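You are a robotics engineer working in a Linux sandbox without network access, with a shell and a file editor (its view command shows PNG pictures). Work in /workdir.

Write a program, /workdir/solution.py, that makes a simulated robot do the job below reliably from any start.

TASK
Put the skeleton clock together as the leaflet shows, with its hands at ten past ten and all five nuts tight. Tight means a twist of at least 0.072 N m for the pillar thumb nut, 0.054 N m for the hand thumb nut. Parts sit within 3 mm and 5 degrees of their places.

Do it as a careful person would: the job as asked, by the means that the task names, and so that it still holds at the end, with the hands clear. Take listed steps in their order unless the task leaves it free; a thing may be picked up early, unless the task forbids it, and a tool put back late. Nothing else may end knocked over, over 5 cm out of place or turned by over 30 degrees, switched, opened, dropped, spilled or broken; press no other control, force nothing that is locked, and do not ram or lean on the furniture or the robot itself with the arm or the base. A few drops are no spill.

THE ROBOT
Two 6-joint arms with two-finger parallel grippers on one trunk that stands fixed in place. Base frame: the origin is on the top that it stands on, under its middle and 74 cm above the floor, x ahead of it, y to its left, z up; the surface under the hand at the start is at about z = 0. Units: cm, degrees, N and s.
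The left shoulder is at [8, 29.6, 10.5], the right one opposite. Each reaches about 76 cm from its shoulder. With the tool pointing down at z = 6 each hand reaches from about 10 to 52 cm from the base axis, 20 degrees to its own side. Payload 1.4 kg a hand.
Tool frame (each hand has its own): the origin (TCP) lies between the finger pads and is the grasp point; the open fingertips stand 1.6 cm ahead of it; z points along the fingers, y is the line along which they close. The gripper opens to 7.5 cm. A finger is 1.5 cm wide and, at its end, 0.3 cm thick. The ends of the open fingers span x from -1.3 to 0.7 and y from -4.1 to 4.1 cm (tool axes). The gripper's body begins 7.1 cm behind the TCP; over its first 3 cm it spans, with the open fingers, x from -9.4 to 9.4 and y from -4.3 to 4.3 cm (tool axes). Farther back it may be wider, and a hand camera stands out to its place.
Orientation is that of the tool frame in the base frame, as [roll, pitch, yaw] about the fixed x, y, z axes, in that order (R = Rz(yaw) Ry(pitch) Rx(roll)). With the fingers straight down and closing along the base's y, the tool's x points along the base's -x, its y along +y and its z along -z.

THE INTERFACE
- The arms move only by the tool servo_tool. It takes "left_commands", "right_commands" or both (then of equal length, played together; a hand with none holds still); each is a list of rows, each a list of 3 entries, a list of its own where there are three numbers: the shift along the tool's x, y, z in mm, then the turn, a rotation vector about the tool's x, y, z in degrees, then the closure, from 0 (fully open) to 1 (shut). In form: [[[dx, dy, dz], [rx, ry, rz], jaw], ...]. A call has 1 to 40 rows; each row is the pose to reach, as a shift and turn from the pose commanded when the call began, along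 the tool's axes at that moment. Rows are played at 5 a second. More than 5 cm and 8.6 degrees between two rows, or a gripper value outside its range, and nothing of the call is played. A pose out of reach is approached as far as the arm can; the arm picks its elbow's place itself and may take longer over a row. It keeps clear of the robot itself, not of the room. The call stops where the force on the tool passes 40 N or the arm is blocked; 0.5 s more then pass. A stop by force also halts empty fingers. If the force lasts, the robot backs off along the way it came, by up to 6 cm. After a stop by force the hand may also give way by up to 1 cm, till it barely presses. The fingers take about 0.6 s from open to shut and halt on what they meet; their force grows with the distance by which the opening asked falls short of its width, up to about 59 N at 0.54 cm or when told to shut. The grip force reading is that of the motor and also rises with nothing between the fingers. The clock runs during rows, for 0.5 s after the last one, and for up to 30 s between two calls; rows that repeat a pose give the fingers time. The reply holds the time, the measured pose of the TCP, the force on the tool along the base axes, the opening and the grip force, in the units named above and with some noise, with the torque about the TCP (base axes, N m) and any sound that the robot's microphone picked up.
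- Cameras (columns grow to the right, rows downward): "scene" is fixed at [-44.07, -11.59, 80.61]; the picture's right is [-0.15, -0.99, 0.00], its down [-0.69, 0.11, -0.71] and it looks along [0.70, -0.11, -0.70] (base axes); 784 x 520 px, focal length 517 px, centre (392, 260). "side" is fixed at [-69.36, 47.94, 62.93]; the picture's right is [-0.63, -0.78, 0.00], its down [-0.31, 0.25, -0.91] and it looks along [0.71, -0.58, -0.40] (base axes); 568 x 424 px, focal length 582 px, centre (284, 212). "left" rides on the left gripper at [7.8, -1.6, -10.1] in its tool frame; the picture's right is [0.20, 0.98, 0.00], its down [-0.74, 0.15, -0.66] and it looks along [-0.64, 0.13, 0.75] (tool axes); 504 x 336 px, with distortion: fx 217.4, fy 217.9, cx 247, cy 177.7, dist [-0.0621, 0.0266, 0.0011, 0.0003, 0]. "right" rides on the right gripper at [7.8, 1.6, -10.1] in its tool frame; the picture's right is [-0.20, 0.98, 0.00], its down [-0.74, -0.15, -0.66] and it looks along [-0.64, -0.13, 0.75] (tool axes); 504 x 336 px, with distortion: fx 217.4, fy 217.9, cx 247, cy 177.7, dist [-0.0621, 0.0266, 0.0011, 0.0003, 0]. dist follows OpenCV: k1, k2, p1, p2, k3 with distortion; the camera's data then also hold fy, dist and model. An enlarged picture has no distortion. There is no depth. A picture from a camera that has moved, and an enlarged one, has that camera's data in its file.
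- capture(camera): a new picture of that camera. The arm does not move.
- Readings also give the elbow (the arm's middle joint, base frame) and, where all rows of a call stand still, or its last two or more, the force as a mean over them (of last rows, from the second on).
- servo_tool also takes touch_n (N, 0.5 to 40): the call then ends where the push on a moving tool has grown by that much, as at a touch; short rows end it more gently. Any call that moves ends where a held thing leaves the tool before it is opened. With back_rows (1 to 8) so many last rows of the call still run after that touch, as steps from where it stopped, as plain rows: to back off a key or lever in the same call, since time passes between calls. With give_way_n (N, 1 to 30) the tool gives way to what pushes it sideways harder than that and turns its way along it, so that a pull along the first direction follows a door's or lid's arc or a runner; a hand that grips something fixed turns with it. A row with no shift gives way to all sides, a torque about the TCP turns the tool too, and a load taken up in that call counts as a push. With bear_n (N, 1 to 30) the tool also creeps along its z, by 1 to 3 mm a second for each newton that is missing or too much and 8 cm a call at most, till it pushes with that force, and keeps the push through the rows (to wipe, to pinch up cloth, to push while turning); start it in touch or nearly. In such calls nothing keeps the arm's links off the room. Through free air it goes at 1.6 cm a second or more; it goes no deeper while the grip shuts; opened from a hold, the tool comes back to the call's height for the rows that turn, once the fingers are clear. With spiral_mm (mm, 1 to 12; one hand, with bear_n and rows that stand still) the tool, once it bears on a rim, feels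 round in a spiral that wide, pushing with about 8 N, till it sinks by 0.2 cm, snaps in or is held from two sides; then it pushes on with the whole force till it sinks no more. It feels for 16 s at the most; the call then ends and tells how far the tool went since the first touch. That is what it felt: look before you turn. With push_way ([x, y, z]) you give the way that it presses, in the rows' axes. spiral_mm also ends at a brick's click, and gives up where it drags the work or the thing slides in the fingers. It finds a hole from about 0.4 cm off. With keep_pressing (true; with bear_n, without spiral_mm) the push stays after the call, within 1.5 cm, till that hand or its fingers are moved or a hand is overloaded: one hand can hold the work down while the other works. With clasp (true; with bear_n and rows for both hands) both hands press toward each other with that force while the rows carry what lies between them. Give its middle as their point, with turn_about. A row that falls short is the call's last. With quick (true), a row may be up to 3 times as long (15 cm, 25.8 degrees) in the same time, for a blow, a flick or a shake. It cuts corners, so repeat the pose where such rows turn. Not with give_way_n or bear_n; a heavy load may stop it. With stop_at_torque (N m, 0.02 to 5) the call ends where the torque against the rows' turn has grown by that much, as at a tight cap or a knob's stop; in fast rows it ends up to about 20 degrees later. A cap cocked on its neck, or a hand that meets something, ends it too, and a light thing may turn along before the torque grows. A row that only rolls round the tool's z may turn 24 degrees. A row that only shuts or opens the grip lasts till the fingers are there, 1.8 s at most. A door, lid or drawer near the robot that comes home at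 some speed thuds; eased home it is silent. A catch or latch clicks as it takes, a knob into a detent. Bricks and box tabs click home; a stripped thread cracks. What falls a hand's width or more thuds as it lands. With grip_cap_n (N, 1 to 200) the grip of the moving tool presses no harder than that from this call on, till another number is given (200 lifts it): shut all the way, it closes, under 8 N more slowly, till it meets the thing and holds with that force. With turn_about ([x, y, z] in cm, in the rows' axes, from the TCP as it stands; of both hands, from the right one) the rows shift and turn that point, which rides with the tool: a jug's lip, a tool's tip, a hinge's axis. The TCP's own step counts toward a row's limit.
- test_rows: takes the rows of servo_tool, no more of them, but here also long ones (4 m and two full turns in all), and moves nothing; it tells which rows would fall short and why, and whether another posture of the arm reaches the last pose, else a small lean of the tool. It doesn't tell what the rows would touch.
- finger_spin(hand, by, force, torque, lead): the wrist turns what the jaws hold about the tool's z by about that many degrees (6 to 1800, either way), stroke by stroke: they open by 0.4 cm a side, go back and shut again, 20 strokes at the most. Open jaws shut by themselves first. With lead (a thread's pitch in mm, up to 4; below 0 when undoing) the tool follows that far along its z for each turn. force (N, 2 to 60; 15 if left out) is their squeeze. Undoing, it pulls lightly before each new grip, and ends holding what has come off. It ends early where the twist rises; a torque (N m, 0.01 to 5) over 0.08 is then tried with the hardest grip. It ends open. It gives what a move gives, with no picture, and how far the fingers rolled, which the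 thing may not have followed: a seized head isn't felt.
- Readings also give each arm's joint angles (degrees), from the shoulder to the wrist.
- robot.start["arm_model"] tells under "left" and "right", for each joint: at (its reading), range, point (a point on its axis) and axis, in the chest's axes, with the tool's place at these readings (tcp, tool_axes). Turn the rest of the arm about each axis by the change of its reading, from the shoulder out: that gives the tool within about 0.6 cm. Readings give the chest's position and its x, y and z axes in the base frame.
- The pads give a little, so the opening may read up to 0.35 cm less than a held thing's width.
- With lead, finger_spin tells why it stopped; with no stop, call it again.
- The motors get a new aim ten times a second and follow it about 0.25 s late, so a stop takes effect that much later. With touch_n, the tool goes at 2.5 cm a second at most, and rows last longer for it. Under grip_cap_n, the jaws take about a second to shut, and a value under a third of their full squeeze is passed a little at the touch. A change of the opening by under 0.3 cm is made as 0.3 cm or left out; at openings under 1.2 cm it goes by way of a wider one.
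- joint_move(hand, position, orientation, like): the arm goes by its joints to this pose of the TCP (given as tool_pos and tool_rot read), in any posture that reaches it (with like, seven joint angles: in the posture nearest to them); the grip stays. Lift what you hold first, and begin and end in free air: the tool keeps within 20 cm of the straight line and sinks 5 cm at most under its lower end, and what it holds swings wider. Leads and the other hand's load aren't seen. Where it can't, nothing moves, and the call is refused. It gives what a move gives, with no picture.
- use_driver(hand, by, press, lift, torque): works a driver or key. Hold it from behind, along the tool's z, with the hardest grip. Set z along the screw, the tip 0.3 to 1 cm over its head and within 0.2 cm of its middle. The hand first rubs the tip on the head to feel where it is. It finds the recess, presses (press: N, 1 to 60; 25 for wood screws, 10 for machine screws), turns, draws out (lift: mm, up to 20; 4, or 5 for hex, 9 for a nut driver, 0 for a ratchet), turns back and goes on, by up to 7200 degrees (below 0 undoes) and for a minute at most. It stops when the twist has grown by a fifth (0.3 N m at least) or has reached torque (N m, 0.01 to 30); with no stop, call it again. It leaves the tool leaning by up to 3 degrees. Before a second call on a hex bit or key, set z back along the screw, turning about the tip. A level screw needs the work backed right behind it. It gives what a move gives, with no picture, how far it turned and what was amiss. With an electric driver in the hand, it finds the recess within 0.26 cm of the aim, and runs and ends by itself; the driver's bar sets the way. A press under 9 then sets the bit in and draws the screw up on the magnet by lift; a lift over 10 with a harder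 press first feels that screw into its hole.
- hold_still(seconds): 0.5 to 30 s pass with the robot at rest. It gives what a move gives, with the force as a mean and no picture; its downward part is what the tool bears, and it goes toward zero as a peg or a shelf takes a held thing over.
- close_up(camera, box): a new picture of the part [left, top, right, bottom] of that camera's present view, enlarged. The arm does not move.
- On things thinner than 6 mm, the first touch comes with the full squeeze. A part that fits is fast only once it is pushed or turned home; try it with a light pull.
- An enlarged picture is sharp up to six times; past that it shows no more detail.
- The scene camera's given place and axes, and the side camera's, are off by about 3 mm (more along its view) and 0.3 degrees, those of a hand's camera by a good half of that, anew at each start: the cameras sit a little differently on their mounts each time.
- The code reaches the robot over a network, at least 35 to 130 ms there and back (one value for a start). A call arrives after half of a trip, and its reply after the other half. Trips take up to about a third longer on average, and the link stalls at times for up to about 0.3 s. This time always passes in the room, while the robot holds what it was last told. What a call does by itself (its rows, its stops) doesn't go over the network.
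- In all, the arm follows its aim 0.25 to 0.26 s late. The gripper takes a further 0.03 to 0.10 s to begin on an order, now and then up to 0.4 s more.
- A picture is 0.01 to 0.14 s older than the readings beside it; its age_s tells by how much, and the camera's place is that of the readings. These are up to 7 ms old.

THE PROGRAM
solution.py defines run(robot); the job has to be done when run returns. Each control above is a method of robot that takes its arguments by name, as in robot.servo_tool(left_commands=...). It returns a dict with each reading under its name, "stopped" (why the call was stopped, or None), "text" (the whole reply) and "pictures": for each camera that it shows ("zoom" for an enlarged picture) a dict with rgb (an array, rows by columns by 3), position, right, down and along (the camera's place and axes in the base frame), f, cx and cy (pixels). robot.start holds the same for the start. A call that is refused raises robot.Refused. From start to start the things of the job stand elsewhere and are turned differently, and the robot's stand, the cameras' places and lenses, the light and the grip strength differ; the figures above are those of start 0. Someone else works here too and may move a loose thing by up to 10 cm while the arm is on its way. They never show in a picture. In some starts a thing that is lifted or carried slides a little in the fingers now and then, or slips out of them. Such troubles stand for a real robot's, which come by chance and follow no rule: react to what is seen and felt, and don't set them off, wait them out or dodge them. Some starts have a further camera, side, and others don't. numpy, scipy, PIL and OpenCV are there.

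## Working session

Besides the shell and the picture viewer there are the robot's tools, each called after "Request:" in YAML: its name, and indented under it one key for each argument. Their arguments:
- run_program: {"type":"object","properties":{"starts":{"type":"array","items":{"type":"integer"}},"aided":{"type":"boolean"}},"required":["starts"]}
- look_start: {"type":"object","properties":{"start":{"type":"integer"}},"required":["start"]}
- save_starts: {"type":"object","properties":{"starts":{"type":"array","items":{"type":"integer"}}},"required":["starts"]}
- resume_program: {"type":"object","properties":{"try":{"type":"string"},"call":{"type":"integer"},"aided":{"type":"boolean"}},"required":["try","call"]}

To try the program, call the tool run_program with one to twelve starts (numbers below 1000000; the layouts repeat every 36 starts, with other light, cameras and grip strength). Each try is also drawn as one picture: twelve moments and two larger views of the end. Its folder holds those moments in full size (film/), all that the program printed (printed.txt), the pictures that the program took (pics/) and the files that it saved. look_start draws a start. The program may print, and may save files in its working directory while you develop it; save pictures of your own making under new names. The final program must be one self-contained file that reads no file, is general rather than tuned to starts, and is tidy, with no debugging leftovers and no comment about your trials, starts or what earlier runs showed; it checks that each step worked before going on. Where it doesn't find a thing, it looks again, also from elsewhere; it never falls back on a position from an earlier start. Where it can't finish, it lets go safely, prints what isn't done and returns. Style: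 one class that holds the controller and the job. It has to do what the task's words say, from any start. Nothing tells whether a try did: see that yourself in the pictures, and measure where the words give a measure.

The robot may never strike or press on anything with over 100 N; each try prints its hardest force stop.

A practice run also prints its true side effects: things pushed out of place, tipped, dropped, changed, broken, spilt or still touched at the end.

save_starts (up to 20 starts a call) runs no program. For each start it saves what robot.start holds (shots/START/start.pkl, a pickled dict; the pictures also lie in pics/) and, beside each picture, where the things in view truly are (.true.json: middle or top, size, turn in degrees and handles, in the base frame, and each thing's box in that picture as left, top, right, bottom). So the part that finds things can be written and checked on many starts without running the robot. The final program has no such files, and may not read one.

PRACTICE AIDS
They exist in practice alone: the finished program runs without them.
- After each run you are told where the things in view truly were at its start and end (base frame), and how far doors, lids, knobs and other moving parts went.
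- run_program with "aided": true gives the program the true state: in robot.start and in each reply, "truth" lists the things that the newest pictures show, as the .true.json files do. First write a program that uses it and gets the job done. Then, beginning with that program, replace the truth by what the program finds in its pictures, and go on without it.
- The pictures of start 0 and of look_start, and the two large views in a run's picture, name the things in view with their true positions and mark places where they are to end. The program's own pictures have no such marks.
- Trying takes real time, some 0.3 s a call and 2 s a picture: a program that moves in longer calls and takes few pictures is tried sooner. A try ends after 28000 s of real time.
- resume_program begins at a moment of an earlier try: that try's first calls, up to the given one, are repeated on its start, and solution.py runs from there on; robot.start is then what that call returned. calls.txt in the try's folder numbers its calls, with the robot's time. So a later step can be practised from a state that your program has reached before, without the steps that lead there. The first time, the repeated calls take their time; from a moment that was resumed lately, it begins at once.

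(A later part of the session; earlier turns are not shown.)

```bash
cd /workdir && sed -n 236,310p src/20_vision.py; cat src/40_arm.py
```

```text
        self.centres, self.radii = centres, radii
        self.middle = centres.mean(0)
        self.radius = (np.linalg.norm(centres - self.middle, axis=1) + radii).max()

    def hides(self, points, eye, slack=0.0):
        return (passing(eye, points, self.centres) < self.radii - slack).any(1)

    def distance(self, points):
        return (cdist(points, self.centres) - self.radii).min(1)


def visible_edges(view, solid, at, most=500):
    """Edge points of the solid at pose `at` that the view can see: points, pixels, normals, sharpness."""
    eye = carry(inverse(at), view.frame[:3, 3])
    spacing = max(3.0 / view.scale(carry(at, solid.middle)), solid.radius / 80)
    points, ways, sharp = solid.outline(eye, spacing)
    world = carry(at, points)
    keep = np.flatnonzero(view.inside(view.project(world)) & ((world - view.frame[:3, 3]) @ view.frame[:3, 2] > 2))
    if len(keep) > 2 * most:
        keep = keep[np.linspace(0, len(keep) - 1, 2 * most).astype(int)]
    keep = keep[~solid.hides(points[keep], eye)]
    keep = keep[unhidden(view.frame[:3, 3], world[keep], view.hidden)]
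    pixels = view.project(world[keep])
    way = view.project(world[keep] + 0.01 * ways[keep] @ at[:3, :3].T) - pixels
    way /= np.maximum(np.linalg.norm(way, axis=1), 1e-9)[:, None]
    return points[keep], pixels, way[:, ::-1] * [1, -1], sharp[keep]


def edge_peaks(view, pixels, normals, reach, blur=0.8):
    """Where along each normal the picture has edges of the same direction, and how clear they are."""
    steps = np.arange(-reach - 2, reach + 3)
    across = np.array([-1.5, 0, 1.5]) * max(blur, 1)
    along = normals[:, ::-1] * [1, -1]
    grid = (pixels[:, None, None] + steps[:, None, None] * normals[:, None, None]
            + across[:, None] * along[:, None, None])
    tones = view.sample(grid, blur)
    middle = tones.mean(2)
    rise = np.linalg.norm(middle[:, 2:] - middle[:, :-2], axis=2) / 2
    askew = np.linalg.norm(tones[:, 1:-1, 2] - tones[:, 1:-1, 0], axis=2) / (2 * across[2])
    a, b, c = rise[:, :-2], rise[:, 1:-1], rise[:, 2:]
    place = steps[2:-2] + np.clip(0.5 * (a - c) / np.minimum(a - 2 * b + c, -1e-9), -0.5, 0.5)
    power = np.maximum(b - 1.5 * askew[:, 1:-1], 0) * max(blur, 1)
    clear = np.where((b > a) & (b >= c), power ** 2 / (power ** 2 + 0.03 ** 2), 0)
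    return place, clear


def fit(views, solid, start, spread, reach=0.3, mean=None):
    """Fit the solid's edges to the views.

    `spread` is the 6 x 6 covariance of the pose round `mean`; `reach` (cm) is how far off the edges
    of `start` may lie. Returns the pose, its covariance and the share of edges that were found.
    """
    mean = start if mean is None else mean
    prior = np.linalg.inv(spread)
    at, known, found = start, prior, 0.0
    finest = min(0.7 / v.scale(carry(start, solid.middle)) for v in views)
    stages = [reach / 2]
    while stages[-1] > 1.3 * finest:
        stages.append(max(stages[-1] / 2.2, finest))
    for width in stages + stages[-1:]:
        lines = []
        for view in views:
            points, pixels, normals, sharp = visible_edges(view, solid, at)
            if len(points) > 5:
                scale = view.scale(carry(at, solid.middle))
                sigma = np.maximum(width * scale, np.where(sharp < 1, max(0.05 * scale, 0.7), 0.7))
                blur = 0.8 if width * scale < 5 else 1.6
                place, clear = edge_peaks(view, pixels, normals, int(2.5 * sigma.max()) + 1, blur)
                lines.append((view, points, pixels, normals, sharp, sigma, place, clear))
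        if not lines:
            return start, spread, 0.0
        for _ in range(4):
            known, pull, hits, total = prior.copy(), prior @ gap(at, mean), 0.0, 0.0
            for view, points, pixels, normals, sharp, sigma, place, clear in lines:
                world = carry(at, points)


# ---------------------------------------------------------------- the arms

FLIP = np.diag([-1.0, 1.0, -1.0])
UPPER_ARM, FOREARM, WRIST, REACH = 26.4, np.array([24.5, 0, 6.0]), 7.4, np.array([-4.4, 0, -16.625])
LOWEST, HIGHEST = np.radians([[-145, -86, -74, -170, -86, -116], [145, 116, 83, -3.5, 86, 116]])
TIP = 1.55


def fingers(width):
    """Both fingers at that opening, in the tool's frame."""
    blocks = []
    for side in (1, -1):
        tip, knee, root = [[(x, side * (width / 2 + y), z) for x, y in ((0.66, inner), (0.66, outer), (far, outer), (far, inner))]
                           for z, inner, outer, far in ((1.46, 0, 0.26, -0.54), (-1.18, 0.08, 0.73, -2.85), (-5.6, 0.38, 2.57, -6.86))]
        blocks.append(block(tip + knee, "robot", [(tip[1], knee[1], 1), (tip[3], knee[3], 1), (tip[0], tip[3], 1), (tip[0], tip[1], 1)]))
        blocks.append(block(knee + root, "robot", [(knee[1], root[1], 1), (knee[3], np.add(knee[3], root[3]) / 2, 1)]))
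    return Solid([], blocks)


def gripper_balls(width, camera):
    """Spheres (x, y, z, radius) that fill the gripper, in the tool's frame."""
    balls = [(-4.4, 0, -12, 3.2), (-4.4, 0, -16.5, 3.2), (8.5, camera[1], -11.5, 2.0),
             (5, camera[1], -12.5, 1.3), (1.5, camera[1], -12.5, 1.3)]
    for x in (-8.3, -5.7, -3.1, -0.6):
        balls += [(x, y, -8.5, 1.6) for y in (-3, 0, 3)] + [(x, side * (width / 2 + 1.2), -6.6, 1.5) for side in (1, 0, -1)]
    for z in (1.45, 1.0, 0.5, 0.0, -0.6, -1.2, -1.9, -2.7, -3.6, -4.7):
        r = np.interp(-z, [-1.45, 1.2, 5.6], [0.15, 0.37, 1.25])
        far = np.interp(-z, [-1.6, 3.8, 5.6], [-0.6, -5.5, -9.5]) + r
        balls += [(x, side * (width / 2 + r), z, r) for side in (1, -1) for x in (0.66 - r, (0.66 - r + far) / 2, far)]
    return np.array(balls)


def pinch(low, pitch, yaw, side=0.0, deep=1.0):
    """Tool poses that take hold of an upright axis, with the lowest corner of the fingertips at that height.

    In a `deep` hold, pitched fingers have the axis run through that corner rather than between the corners.
    """
    across = 0.06 + 0.5 * deep * np.clip(pitch / 0.9, -1, 1)
    height = low + np.abs((np.where(pitch > 0, 0.66, -0.54) - across) * np.sin(pitch))
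    tips = pose(np.multiply.outer(height, UP), rz(yaw) @ ry(-pitch) @ FLIP)
    return tips @ pose(np.stack(np.broadcast_arrays(-across, side, -TIP), -1))


def side_pinch(height, pitch, yaw):
    """Tool poses that take an upright axis from its side at that height, the fingertips a little past it."""
    past = 0.33 - 0.45 * abs(np.cos(pitch))
    return pose(UP * height, rz(yaw) @ ry(-pitch) @ FLIP) @ pose((-0.06, 0, past - TIP))


class Arm:
    """One arm's geometry and state. Joint angles are true ones, unless they are called read or aimed."""

    def __init__(self, name, start):
        self.name = name
        self.base = np.array(start["arm_model"][name]["point"][0]) * [1, 1, 0] + np.array(start["chest position"]) * UP
        self.offset, self.shift, self.stand = np.zeros(6), np.zeros(6), np.eye(4)
        self.mount = inverse(told_pose(start, name)) @ View(start["pictures"][name]).told
        self.band = np.radians([[0.25, 0.9, 0.7, 0.7, 0.6, 0.65], [0.25, 1.15, 1.3, 0.6, 0.6, 0.65]])
        self.read = self.aim = self.mark = self.solve(told_pose(start, name))
        self.way = np.ones(6)
        self.width = self.opening = min(start[name + "_width"], 7.5)
        self.held = self.grasp = self.origin = self.goal = self.landing = None

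    @property
    def joints(self):
        return self.read + self.offset

    @property
    def tool(self):
        return self.place(self.joints)

    def camera(self, joints):
        return self.place(joints) @ nudged(self.mount, self.shift)

    def sway(self, joints, at):
        """How a pose that is tied to the camera moves with each joint, the camera's mount and the arm's stand."""
        seen = inverse(self.camera(joints)) @ at
        cameras = [*self.camera(joints + 1e-4 * np.eye(6)),
                   *(self.place(joints) @ nudged(self.mount, self.shift + step) for step in 1e-4 * np.eye(6)),
                   *(nudged(np.eye(4), step) @ self.camera(joints) for step in 1e-4 * np.eye(6))]
        return np.array([gap(at, camera @ seen) for camera in cameras]).T / 1e-4

    def links(self, joints):
        """Shoulder, elbow, end of the forearm, the wrist's frame before its roll, and the tool's pose."""
        yaw, (upper, fore, wrist) = self.stand[:3, :3] @ rz(joints[..., 0]), np.moveaxis(np.cumsum(joints[..., 1:4], -1), -1, 0)
        shoulder = carry(self.stand, self.base) + 2 * yaw[..., 0]
        elbow = shoulder + UPPER_ARM * (yaw @ ry(upper))[..., 2]
        end = elbow + yaw @ ry(fore) @ FOREARM
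        axes = yaw @ ry(wrist)
        hand = pose(end - WRIST * axes[..., 2], axes @ rx(joints[..., 4]))
        axes = hand[..., :3, :3] @ rz(joints[..., 5])
        return shoulder, elbow, end, hand, pose(hand[..., :3, 3] + axes @ REACH, axes @ FLIP)

    def place(self, joints):
        return self.links(joints)[-1]

    def solve(self, tool):
        """The joint angles for tool poses; NaN where they are out of reach."""
        tool = inverse(self.stand) @ tool
        axes = tool[..., :3, :3] @ FLIP
        x, y, z = np.moveaxis(tool[..., :3, 3] - axes @ REACH - self.base, -1, 0)
        yaw = np.arctan2(y, x)
        m = rz(-yaw) @ axes
        pitch = np.arctan2(m[..., 0, 2], m[..., 2, 2])
        out, up, fore = np.hypot(x, y) - 2 + WRIST * np.sin(pitch), z + WRIST * np.cos(pitch), np.linalg.norm(FOREARM)
        bend = (out ** 2 + up ** 2 - UPPER_ARM ** 2 - fore ** 2) / (2 * UPPER_ARM * fore)
        bend = np.arccos(np.where(np.abs(bend) <= 1, bend, np.nan))
        upper = np.arctan2(out, up) - np.arctan2(fore * np.sin(bend), UPPER_ARM + fore * np.cos(bend))
        elbow = bend - np.arctan2(FOREARM[0], FOREARM[2])
        return np.stack([yaw, upper, elbow, pitch - upper - elbow, -np.arcsin(np.clip(m[..., 1, 2], -1, 1)),
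                         np.arctan2(m[..., 1, 0], m[..., 1, 1])], -1)

    def slack(self, joints):
        """How far (degrees) the nearest joint is from its end; negative beyond it."""
        read = joints - self.offset
        room = np.minimum(read - LOWEST, HIGHEST - read).min(-1)
        return np.degrees(np.nan_to_num(room, nan=-1.0))

    def balls(self, joints, width):
        """Centres and radii of spheres that fill the arm; the gripper's come first."""
        shoulder, elbow, end, hand, tool = self.links(joints)
        grip = gripper_balls(width, self.mount[:3, 3])
        wrist = carry(hand, [(0, 0, 0), (5.3, 0, 0), (2.5, 4, 6), (2.5, -4, 6)])
        limbs = np.stack([a + (b - a) * share for a, b in ((end, elbow), (elbow, shoulder))
                          for share in np.arange(5) / 5], -2)
        return (np.concatenate([carry(tool, grip[:, :3]), wrist, limbs], -2),
                np.concatenate([grip[:, 3], [3.5, 3.7, 4, 4], [4.5] * 5, [6, 5.5, 4.5, 4.5, 4.5]]))


def told_pose(reply, name):
    return pose(reply[name + "_tool_pos"], Rotation.from_euler("xyz", reply[name + "_tool_rot"], degrees=True).as_matrix())
```

```bash
cd /workdir && cat src/50_control.py src/60_look.py
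```

```text
# ---------------------------------------------------------------- the controller and the job

PITCHES = np.radians([-72, -65, -58, -51, -44, -35, -25, -12, 0, 8, 16, 24, 32, 39, 45, 51])
YAWS = np.radians(np.arange(0, 360, 15))
SWINGS = np.radians([0, -5, 5, -10, 10])
PLAY = np.radians(0.17)
FLOOR = 5.0
GLARE = 0.06  # bright edges make a held part look this much nearer than it is


class Trouble(Exception):
    """A step did not work out."""


class ClockMaker:
    def __init__(self, robot):
        self.robot, self.reply = robot, robot.start
        self.random = np.random.default_rng(0)
        self.arms = [Arm(name, robot.start) for name in ("left", "right")]
        self.lenses = {name: View(picture) for name, picture in robot.start["pictures"].items()}
        self.board = Thing("backboard", BOARD)
        self.leaflet = Thing("leaflet", LEAFLET)
        self.peg_board = Thing("peg board", PEG_BOARD)
        self.parts = kit()
        self.things = [self.board, self.leaflet, self.peg_board, *self.parts]
        self.walls, self.aimed, self.shunned = np.zeros((0, 4)), [], []
        own = block_diag(np.diag(np.radians([1.8, 1.5, 1.5, 3, 2.5, 3]) ** 2), loose(0.17, tilt=0.2), loose(0.3, tilt=0.25))
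        shared = block_diag(np.zeros((12, 12)), loose(1.1, 0.6, 1.0, 2.0))
        self.doubt = block_diag(np.block([[own + shared, shared], [shared, own + shared]]), loose(0.02, tilt=0.02))

    # ------------------------------------------------------------ joint control

    def call(self, control, **arguments):
        reply = getattr(self.robot, control)(**arguments)
        self.reply = {**self.reply, **reply}
        for arm in self.arms:
            if arm.name + "_tool_pos" in reply:
                arm.read, arm.width = arm.solve(arm.stand @ told_pose(reply, arm.name)), reply[arm.name + "_width"]
            if arm.held:
                arm.held.at = arm.tool @ arm.grasp
        return reply

    def take_aim(self, arm):
        """Make the commanded pose a known one: the one the arm is in."""
        told, aim = self.reply, arm.read
        self.call("joint_move", hand=arm.name, position=list(told[arm.name + "_tool_pos"]),
                  orientation=list(told[arm.name + "_tool_rot"]))
        arm.aim = arm.mark = aim

    def play(self, arm, aims, **options):
        """Command these read joint angles one row after another; True unless the robot stopped."""
        rows = [arm.aim]
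        for aim in aims:
            step = gap(arm.place(rows[-1]), arm.place(aim))
            count = int(max(np.linalg.norm(step[:3]) / 4.6, np.degrees(np.linalg.norm(step[3:])) / 8.0)) + 1
            rows += list(np.linspace(rows[-1], aim, count + 1)[1:])
        for first in range(1, len(rows), 40):
            steps = inverse(arm.place(arm.aim)) @ arm.place(np.array(rows[first:first + 40]))
            commands = [[(10 * s[:3, 3]).tolist(), np.degrees(turn_of(s)).tolist(), 1 - arm.opening / 7.5] for s in steps]
            reply = self.call("servo_tool", **{arm.name + "_commands": commands}, **options)
            arm.aim = rows[first + len(steps) - 1]
            halted = reply["stopped"] or "short" in reply["text"]
            if halted:
                self.take_aim(arm)
            if arm.held and arm.width < arm.held.width - 0.55:
                part, arm.held = arm.held, None
                self.lose(part, "slipped out of the fingers")
            if halted:
                return False
        return True

    def follow(self, arm, path, **options):
        """Pass one set of joint angles a row, each joint's aim ahead of it by what its friction takes."""
        aims = []
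        for read in np.array(path) - arm.offset:
            gain = (read - arm.mark) * arm.way
            turned = gain < -np.radians(0.08)
            arm.way, arm.mark = np.where(turned, -arm.way, arm.way), np.where(turned | (gain > 0), read, arm.mark)
            aims.append(read + np.where(arm.way > 0, arm.band[0], -arm.band[1]))
        arm.goal, arm.landing = arm.place(path[-1]), None
        return self.play(arm, np.clip(aims + aims[-1:], LOWEST - 0.025, HIGHEST + 0.025), **options)

    def paced(self, arm, route, pace):
        """Rows along the route of joint angles, about `pace` cm apart, easing in and out."""
        route = np.array(route)
        tools = arm.place(route)
        lengths = [max(np.linalg.norm(g[:3]), 28 * np.linalg.norm(g[3:]), 20 * np.abs(b - a).max(), 1e-6)
                   for g, a, b in zip(map(gap, tools, tools[1:]), route, route[1:])]
        marks = np.concatenate([[0], np.cumsum(lengths)])
        count = int(marks[-1] / pace) + 3
        speeds = np.minimum(np.minimum(np.arange(1, count + 1) / 3, np.arange(count, 0, -1) / 3), 1)
        places = np.cumsum(speeds) / speeds.sum() * marks[-1]
        return list(np.stack([np.interp(places, marks, joint) for joint in route.T], 1))

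    def line(self, arm, start, goal):
        """Joint angles along the straight way between two tool poses, as far as the arm reaches."""
        step = gap(start, goal)
        shares = np.linspace(0, 1, int(np.linalg.norm(step[:3]) / 0.5) + 2)
        route = arm.solve(np.array([nudged(start, share * step) for share in shares]))
        return route[:max(np.argmin([*(arm.slack(route) > -1.0), False]), 1)]

    def glide(self, arm, goal, pace=0.5, **options):
        """Go on in a straight line from the last goal."""
        return self.follow(arm, self.paced(arm, np.repeat(self.line(arm, arm.goal, goal), 2, 0), pace), **options)

    def stroke(self, arm, goal, rise=2.5):
        """Come down to the pose with every joint turning one way, so that friction holds each back repeatably."""
        if arm.landing is not None:
            short = np.clip((arm.landing - arm.read) * arm.way, -0.012, 0.012)
            arm.band = np.clip(arm.band + 0.8 * short * [arm.way > 0, arm.way < 0], -0.005, 0.04)
        route = self.line(arm, goal, shifted(goal, UP * rise))[::-1]
        if len(route) < 3:
            raise Trouble("out of reach")
        way = np.where(route[-1] - route[-3] > -2e-4, 1, -1)
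        extra = -way * np.maximum(np.radians([0.8, 1.1, 1.1, 1.4, 1.4, 1.4]) - way * (route[-1] - route[0]), 0)
        top = route[0] + extra
        rows = self.paced(arm, [arm.joints, top], 1.5) + [top]
        for left, aside in zip((0.97, 0.84, 0.68, 0.52, 0.36, 0.24, 0.12, 0), (0.9, 0.6, 0.3, 0.1, 0, 0, 0, 0)):
            rows.append([np.interp(1 - left, np.linspace(0, 1, len(route)), joint) for joint in route.T] + aside * extra)
        arm.mark = arm.read
        if not self.follow(arm, rows):
            raise Trouble("the arm was stopped on its way down")
        arm.landing = route[-1] - arm.offset

    def set_jaws(self, arm, opening, **options):
        """Open or shut the fingers, with the joints' aims in the middle of their friction so that none creeps."""
        arm.opening = min(opening, 7.5)
        self.play(arm, [arm.read + (arm.band[0] - arm.band[1]) / 2] * 2, **options)

    # ------------------------------------------------------------ keeping clear

    def bodies(self, skip=()):
        """Shape and pose of the known things and of the robot, but for those in `skip`."""
        found = [(thing.solid, thing.at) for thing in self.things if thing.at is not None and thing not in skip]
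        found += [(REST_OF_BENCH, self.leaflet.at)] * (self.leaflet.at is not None)
        found += [(Balls(*arm.balls(arm.joints, arm.width)), np.eye(4)) for arm in self.arms if arm not in skip]
        return found + [(ARM_BASE, pose(arm.base * [1, 1, 0])) for arm in self.arms] + [(CAMERA_POST, np.eye(4))]

    def clearance(self, arm, joints, width, floor=0.0, skip=(), laden=False):
        """For each set of joint angles, the least gap between the arm and anything else, up to 4 cm."""
        centres, radii = arm.balls(joints, width)
        own = np.linalg.norm(centres[:, :5, None] - centres[:, None, -5:], axis=3) - radii[:5, None] - radii[-5:]
        if laden and arm.held:
            load = carry(arm.place(joints) @ arm.grasp, arm.held.points)
            centres, radii = np.concatenate([load, centres], 1), np.concatenate([np.zeros(load.shape[1]), radii])
        radii = np.broadcast_to(radii, centres.shape[:2])
        room = np.minimum(centres[..., 2] - radii - floor, (centres @ self.walls[:, :3].T + self.walls[:, 3]).min(2, initial=99) - radii)
        low, high = centres.min((0, 1)) - 12, centres.max((0, 1)) + 12
        for body, at in self.bodies([arm, arm.held, *skip]):
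            middle = carry(at, body.middle)
            if np.linalg.norm(np.clip(middle, low, high) - middle) < body.radius:
                near = ((centres - middle) ** 2).sum(2) < (radii + body.radius + 6.5) ** 2
                near[:, -10:] &= body is not ARM_BASE
                wary = 2.5 * (isinstance(body, Balls) and body is not CAMERA_POST)
                wary += (1.0 if at[1, 3] == arm.base[1] else 3.0) * (body is ARM_BASE)
                if near.any():
                    room[near] = np.minimum(room[near], body.distance(carry(inverse(at), centres[near])) - radii[near] - wary)
        return np.minimum(np.minimum(room.min(1), own.min((1, 2))), 4.0)

    def route(self, arm, goal, margin):
        """Joint angles that lead to the goal clear of everything (two trees grown toward each other)."""
        ends = np.array([arm.joints, goal])
        width = max(arm.width, arm.opening)
        spare = self.clearance(arm, ends, width, FLOOR, laden=True) - 0.25
        scale = np.array([40, 40, 35, 25, 20, 10.0])

        def free(a, b):
            way = np.linspace(a, b, int(np.linalg.norm((b - a) * scale) / 1.5) + 2)
            away = np.linalg.norm((way[:, None] - ends) * scale, axis=2)
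            need = np.minimum((spare + 0.12 * away).min(1), margin)
            return all((self.clearance(arm, way[part], width, FLOOR, laden=True) > need[part]).all()
                       for part in (slice(2, None, 5), slice(None)) if len(way[part]))

        trees, path = [[(ends[0], None)], [(ends[1], None)]], list(ends) if free(*ends) else None
        for turn in range(1500):
            if path:
                break
            near = ends[0] + self.random.uniform() * (ends[1] - ends[0]) if turn % 3 else ends[turn % 2]
            sample = near + self.random.normal(size=6) * np.array([0.3, 0.3, 0.3, 0.35, 0.25, 0.3]) * self.random.uniform(0.2, 1 + turn / 150)
            sample = np.clip(sample, LOWEST + arm.offset + 0.02, HIGHEST + arm.offset - 0.02)
            joined = []
            for tree in trees:
                node = min(tree, key=lambda n: np.linalg.norm((n[0] - sample) * scale))
                if free(node[0], sample):
                    tree.append((sample, node))
                    joined.append(tree[-1])
            if len(joined) == 2:
                halves = [[], []]
                for half, node in zip(halves, joined):
                    while node:
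                        half.append(node[0])
                        node = node[1]
                path = halves[0][::-1] + halves[1][1:]
        if not path:
            raise Trouble("no free way for the arm")
        for _ in range(12 * (len(path) > 2)):
            i, j = sorted(self.random.choice(len(path) - 1, 2))
            a, b = (path[k] + self.random.uniform() * (path[k + 1] - path[k]) for k in (i, j))
            if i < j and free(a, b):
                path = path[:i + 1] + [a, b] + path[j + 1:]
        return path

    def travel(self, arm, goal, margin=2.0):
        for _ in range(3):
            path = self.route(arm, goal, margin)
            arm.mark = arm.read
            if self.follow(arm, self.paced(arm, path, 2.2 if arm.held else 3.2)):
                return
        raise Trouble("the arm was stopped on its way")

    def park(self, arm, goals=(), margin=2.0):
        """Fold the arm up, turned outward as far as there is room, and clear of the other arm's next joint angles."""
        side, other = np.sign(arm.base[1]), self.arms[1 - self.arms.index(arm)]
        poses = np.radians([[side * yaw, upper, 5, -15, 0, 0] for yaw in (60, 45, 80, 30, 100, 15, 0, -15, -40) for upper in (-22, -35)])
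        merit = self.clearance(arm, poses, arm.width, FLOOR) - 0.02 * np.arange(len(poses))
        centres, radii = arm.balls(poses, arm.width)
        for goal in goals:
            room = Balls(*other.balls(goal, other.width)).distance(centres.reshape(-1, 3)).reshape(centres.shape[:2]) - radii
            merit = np.minimum(merit, room.min(1) / 2.5)
        goal = poses[np.argmax(merit + 0.5 * (np.abs(poses - arm.joints).max(1) < 0.1))]
        if np.abs(goal - arm.joints).max() > 0.1:
            self.travel(arm, goal, margin)

    def make_way(self, arm, *goals):
        self.park(self.arms[1 - self.arms.index(arm)], goals)

    # ------------------------------------------------------------ looking

    def lens(self, camera):
        """The whole field of a fixed camera (by name) or of an arm's."""
        if not isinstance(camera, Arm):
            return self.lenses[camera]
        self.lenses[camera.name].frame = camera.camera(camera.joints)
        return self.lenses[camera.name]

    def shoot(self, camera, box=(0, 0, 1, 1), skip=()):
        """A picture of that part of the camera's field, with what may hide things in it."""
        lens, arm = self.lens(camera), camera if isinstance(camera, Arm) else None
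        reply = self.call("close_up", camera=arm.name if arm else camera, box=(box * np.tile(lens.size, 2)).tolist())
        view = View(reply["pictures"]["zoom"], lens.frame)
        if arm:
            arm.read = arm.solve(arm.stand @ view.told @ inverse(arm.mount))
            view.frame = arm.camera(arm.joints)
        view.hidden = self.bodies([arm, *skip]) + ([(fingers(arm.width), arm.tool)] if arm else [])
        return view

    def snap(self, camera, points, skip=(), margin=0.5):
        """An enlarged picture of these points."""
        lens = self.lens(camera)
        places = np.clip(lens.project(points) / lens.size, 0, 1)
        low, high = places.min(0), places.max(0)
        half = np.clip(((high - low) / 2 + margin * lens.scale(np.mean(points, 0)) / lens.size).max(), 1 / 12, 0.5)
        middle = np.clip((low + high) / 2, half, 1 - half)
        return self.shoot(camera, np.clip([*(middle - half), *(middle + half)], 0, 1), skip)

    def slope_of(self, arm, at):
        """How a pose that the arm's camera tells depends on what is being learnt, and its covariance from the joints' play."""
        slope, first, sway = np.zeros((6, 42)), 18 * self.arms.index(arm), arm.sway(arm.joints, at)
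        slope[:, first:first + 18] = sway
        return slope, PLAY ** 2 * sway[:, :6] @ sway[:, :6].T

    def doubt_of(self, arm, at):
        slope, play = self.slope_of(arm, at)
        return slope @ self.doubt @ slope.T + play

    def learn(self, miss, slope, noise):
        """A Kalman step for both arms' joint offsets, camera mounts and stands and for the backboard's pose."""
        gain = self.doubt @ slope.T @ np.linalg.inv(slope @ self.doubt @ slope.T + noise)
        step = gain @ miss
        for arm, (offset, shift, stand) in zip(self.arms, step[:36].reshape(2, 3, 6)):
            arm.offset, arm.shift, arm.stand = arm.offset + offset, arm.shift + shift, nudged(np.eye(4), stand) @ arm.stand
        self.doubt = self.doubt - gain @ slope @ self.doubt
        self.place_board(nudged(self.board.at, step[36:]))

    def place_board(self, at):
        for part in self.parts:
            if part.seated:
                part.at = at @ inverse(self.board.at) @ part.at
        self.board.at = at

    def find(self, view, solid, at, spread, turns=(0.0,), pivot=None):
        """The best fit (pose, covariance, share of edges found) near a pose that is known as `spread` says.

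        The search starts from these turns about the pivot's z axis, or else about the upright.
        """
        pivot = pose(carry(at, solid.middle)) if pivot is None else pivot
        reach = 3 * np.sqrt(np.linalg.eigvalsh(spread[:3, :3])[-1])
        guesses = [at]
        if reach > 0.45:
            grain = min(max(solid.radius / 25, 0.06), 0.25)
            turned = [pivot @ pose(axes=rz(turn)) @ inverse(pivot) @ at for turn in turns]
            guesses = [guess for _, guess in slide(view, solid, turned, reach, grain=grain)]
            reach = 0.25 + 0.07 * solid.radius * (reach > 2)
        fits = [fit([view], solid, guess, spread, max(reach, 0.2), mean=at) for guess in guesses]
        return max(fits, key=lambda f: f[2], default=(at, spread, 0.0))

    def see_fingers(self, arm):
        """Learn how the camera sits from where it sees the fingertips."""
        solid = fingers(arm.width)
        view = self.snap(arm, carry(arm.tool, [(x, y, z) for x, z in ((0, 1.5), (-2, -2)) for y in (-2.5, 2.5)]))
        view.hidden = []
        seen, spread, found = self.find(view, solid, arm.tool, loose(0.2, tilt=0.4))
        if found > 0.4:
            slope = self.slope_of(arm, seen)[0] * (np.arange(42) % 18 // 6 == 1)
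            self.learn(gap(seen, arm.tool), slope, 2 * spread + loose(0.02, tilt=1.0))
        return found

    def see_board(self, arm):
        """The backboard's pose as the arm's camera sees it from here, or None; the calibration learns from it."""
        slope, play = self.slope_of(arm, self.board.at)
        slope[:, 36:] = -np.eye(6)
        spread = slope @ self.doubt @ slope.T + play + loose(0.06, tilt=0.1, turn=0.4)
        dial = [part for part in self.parts if part.solid is DIAL and part.seated]
        solid, turns = BOARD_WITH_DIAL if dial else BOARD, int(33 * np.sqrt(spread[5, 5]))
        view = self.snap(arm, carry(self.board.at, BOARD.corners), [self.board, *dial], 3 * np.sqrt(spread.diagonal()[:3].max()))
        seen, spread, found = self.find(view, solid, self.board.at, spread, 0.07 * np.arange(-turns, turns + 1))
        self.note("board", view, solid, seen, found, gap(self.board.at, seen))
        if found < 0.45:
            return None
        first = 18 * self.arms.index(arm)
        self.doubt[36:, 36:] += loose(0.015, 0, 0, 0.07)
        self.doubt[first:first + 6, first:first + 6] += np.eye(6) * np.radians(0.02) ** 2
        self.learn(gap(seen, self.board.at), slope, 4 * spread + loose(0.02, tilt=0.08) + play)
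        return arm.camera(arm.joints) @ inverse(view.frame) @ seen

    def outlooks(self, arm, target, distance, count, margin=3.0, floor=FLOOR):
        """Joint angles, well apart, from which the arm's camera sees the target from about that far."""
        n = 3000
        joints = self.random.uniform(LOWEST + 0.08, HIGHEST - 0.08, (n, 6))
        toward = np.arctan2(*(target - arm.base)[1::-1])
        joints[:, 0], joints[:, 1], joints[:, 4:] = toward + joints[:, 0] / 4, self.random.uniform(-0.6, 1.0, n), joints[:, 4:] * [0.35, 0.45]
        joints[:, 2:4] = self.random.uniform([-1.0, -1.2], [0.8, -0.12], (n, 2))
        cameras = arm.camera(joints)
        local = np.einsum("nji,nj->ni", cameras[:, :3, :3], target - cameras[:, :3, 3])
        away = np.linalg.norm(local, axis=1)
        steep = (cameras[:, 2, 3] - target[2]) / away
        cost = 3 * np.abs(np.log(away / distance)) + 4 * np.maximum(0.7 - steep, 0) + 0.3 * np.abs(joints - arm.joints).max(1)
        good = (np.abs(local[:, 0]) < 0.55 * local[:, 2]) & (np.abs(local[:, 1] + 0.3 * local[:, 2]) < 0.17 * local[:, 2]) & (arm.slack(joints) > 3)
        good &= arm.place(joints)[:, 2, 3] > floor + margin + TIP
        order = np.flatnonzero(good)[np.argsort(cost[good])][:80]
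        if len(order):
            order = order[self.clearance(arm, joints[order], arm.width, FLOOR, laden=True) > margin]
        chosen = []
        for _ in range(min(count, len(order))):
            apart = np.min([np.linalg.norm(joints[order] - other, axis=1) for other in chosen] or [0 * order], 0)
            chosen.append(joints[order[np.argmax(1.5 * apart - cost[order])]])
        return chosen

    def visits(self, target, distance, floor=FLOOR):
        """Take the arms, the nearer one first, to places from which they see the target; yields the arm at each."""
        for arm in sorted(self.arms, key=lambda arm: np.linalg.norm(arm.base - target)):
            self.make_way(arm)
            for joints in self.outlooks(arm, target, distance, 2, floor=floor):
                self.make_way(arm, joints)
                self.travel(arm, joints)
                yield arm

    def calibrate(self, arm):
        """Learn the arm's errors and its camera's place from views of the backboard."""
        self.set_jaws(arm, 3.0)
        views = [joints for away in (27, 40) for joints in self.outlooks(arm, self.board.at[:3, 3] + 3 * UP, away, 4, margin=3.9)]
        for i, joints in enumerate(views):
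            self.travel(arm, joints, 3.5 if i == 0 else 2.5)
            if i < 2:
                self.see_fingers(arm)
            self.see_board(arm)

    def watch_board(self, arm):
        """As see_board, but looking ever wider if the backboard has been moved."""
        for slack in (0, 0.7, 4.0):
            self.doubt[36:, 36:] += loose(slack, 0, 0, 6 * slack)
            seen = self.see_board(arm)
            if seen is not None:
                return seen
        self.board.sure = False
        raise Trouble("the backboard is not where it was")

    def see_part(self, arm, part, afresh=False):
        """Look at a loose part where it is believed to be; `afresh` also asks whether it leans or lies."""
        solid, spread = part.solid, part.spread + self.doubt_of(arm, part.at)
        view = self.snap(arm, carry(part.at, solid.corners), [part], 0.3 + 3 * np.sqrt(spread.diagonal()[:3].max()))
        seen, known, found = self.find(view, solid, part.at, spread, SWINGS if spread[5, 5] > 0.08 ** 2 else (0,))
        score = support(view, solid, seen)
        if afresh and score < 0.5:
            for other, _, at, _ in self.recognise(view, view.project(carry(part.at, part.points)), [solid], False):
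                if other > max(score, 0.3):
                    score, seen, known = other, at, solid.leeway(at, 0.3, 0.3) / 4
        self.note(part.name, view, solid, seen, (found, score), gap(part.at, seen))
        if score < 0.22 + 0.1 * afresh and found < 0.5:
            self.lose(part, "is not where it was")
        part.at, part.spread = solid.squared(seen), known + loose(0.03, tilt=0.2)

    def see_held(self, arm, slack=0.1):
        """Look how the held part sits in the fingers, more widely if it seems to have slid; False if it isn't seen."""
        part, pads, fits = arm.held, arm.tool @ pose((0, 0, 1)), []
        view = self.snap(arm, carry(part.at, part.solid.corners), [part], 0.8)
        for slid, tipped, turns in ((slack, 0.3 * slack, 0), (0.3, 0.12, 0), (0.4, 0.3, 4)):
            spread = passed_on(np.diag([slid, 0.03, slid, 0.012, tipped, 0.2 * slid * part.keyed + 1e-3]) ** 2, pads, part.at)
            seen, _, found = self.find(view, part.solid, part.at, spread, 0.13 * np.arange(-turns, turns + 1), pads @ pose(axes=rx(np.pi / 2)))
            fits.append((found - 0.04 * len(fits), seen))
            if max(f[0] for f in fits) > part.likeness - 0.06 * len(fits):
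                break
        found, seen = max(fits, key=lambda f: f[0])
        self.note("held", view, part.solid, seen, (found, len(fits)), gap(part.at, seen))
        if found > 0.3:
            part.at, part.likeness, arm.grasp = seen, found, inverse(arm.tool) @ seen
        return found > 0.3

    def see_seated(self, arm, part, board, height=0.0):
        """How far the part on its pin is from its seat, in the board's axes."""
        seat = board @ part.seat
        view = self.snap(arm, carry(seat, part.solid.corners), [part], 0.8)
        spread = loose(0.03, 0.16, 0.5, 6 * part.keyed)
        seen, _, found = self.find(view, part.solid, shifted(seat, UP * height), spread, SWINGS if part.keyed else (0,))
        self.note("seated", view, part.solid, seen, (found, support(view, part.solid, seen)), gap(seat, seen))
        return gap(part.seat, inverse(board) @ seen) if found > 0.36 else None

    def lose(self, part, why):
        """Forget where the part is, but for the place round which to search."""
        part.near, part.at, part.seated = part.at[:3, 3] * [1, 1, 0], None, False
        raise Trouble(f"the {part.name} {why}")

    def note(self, *_):
        pass
```

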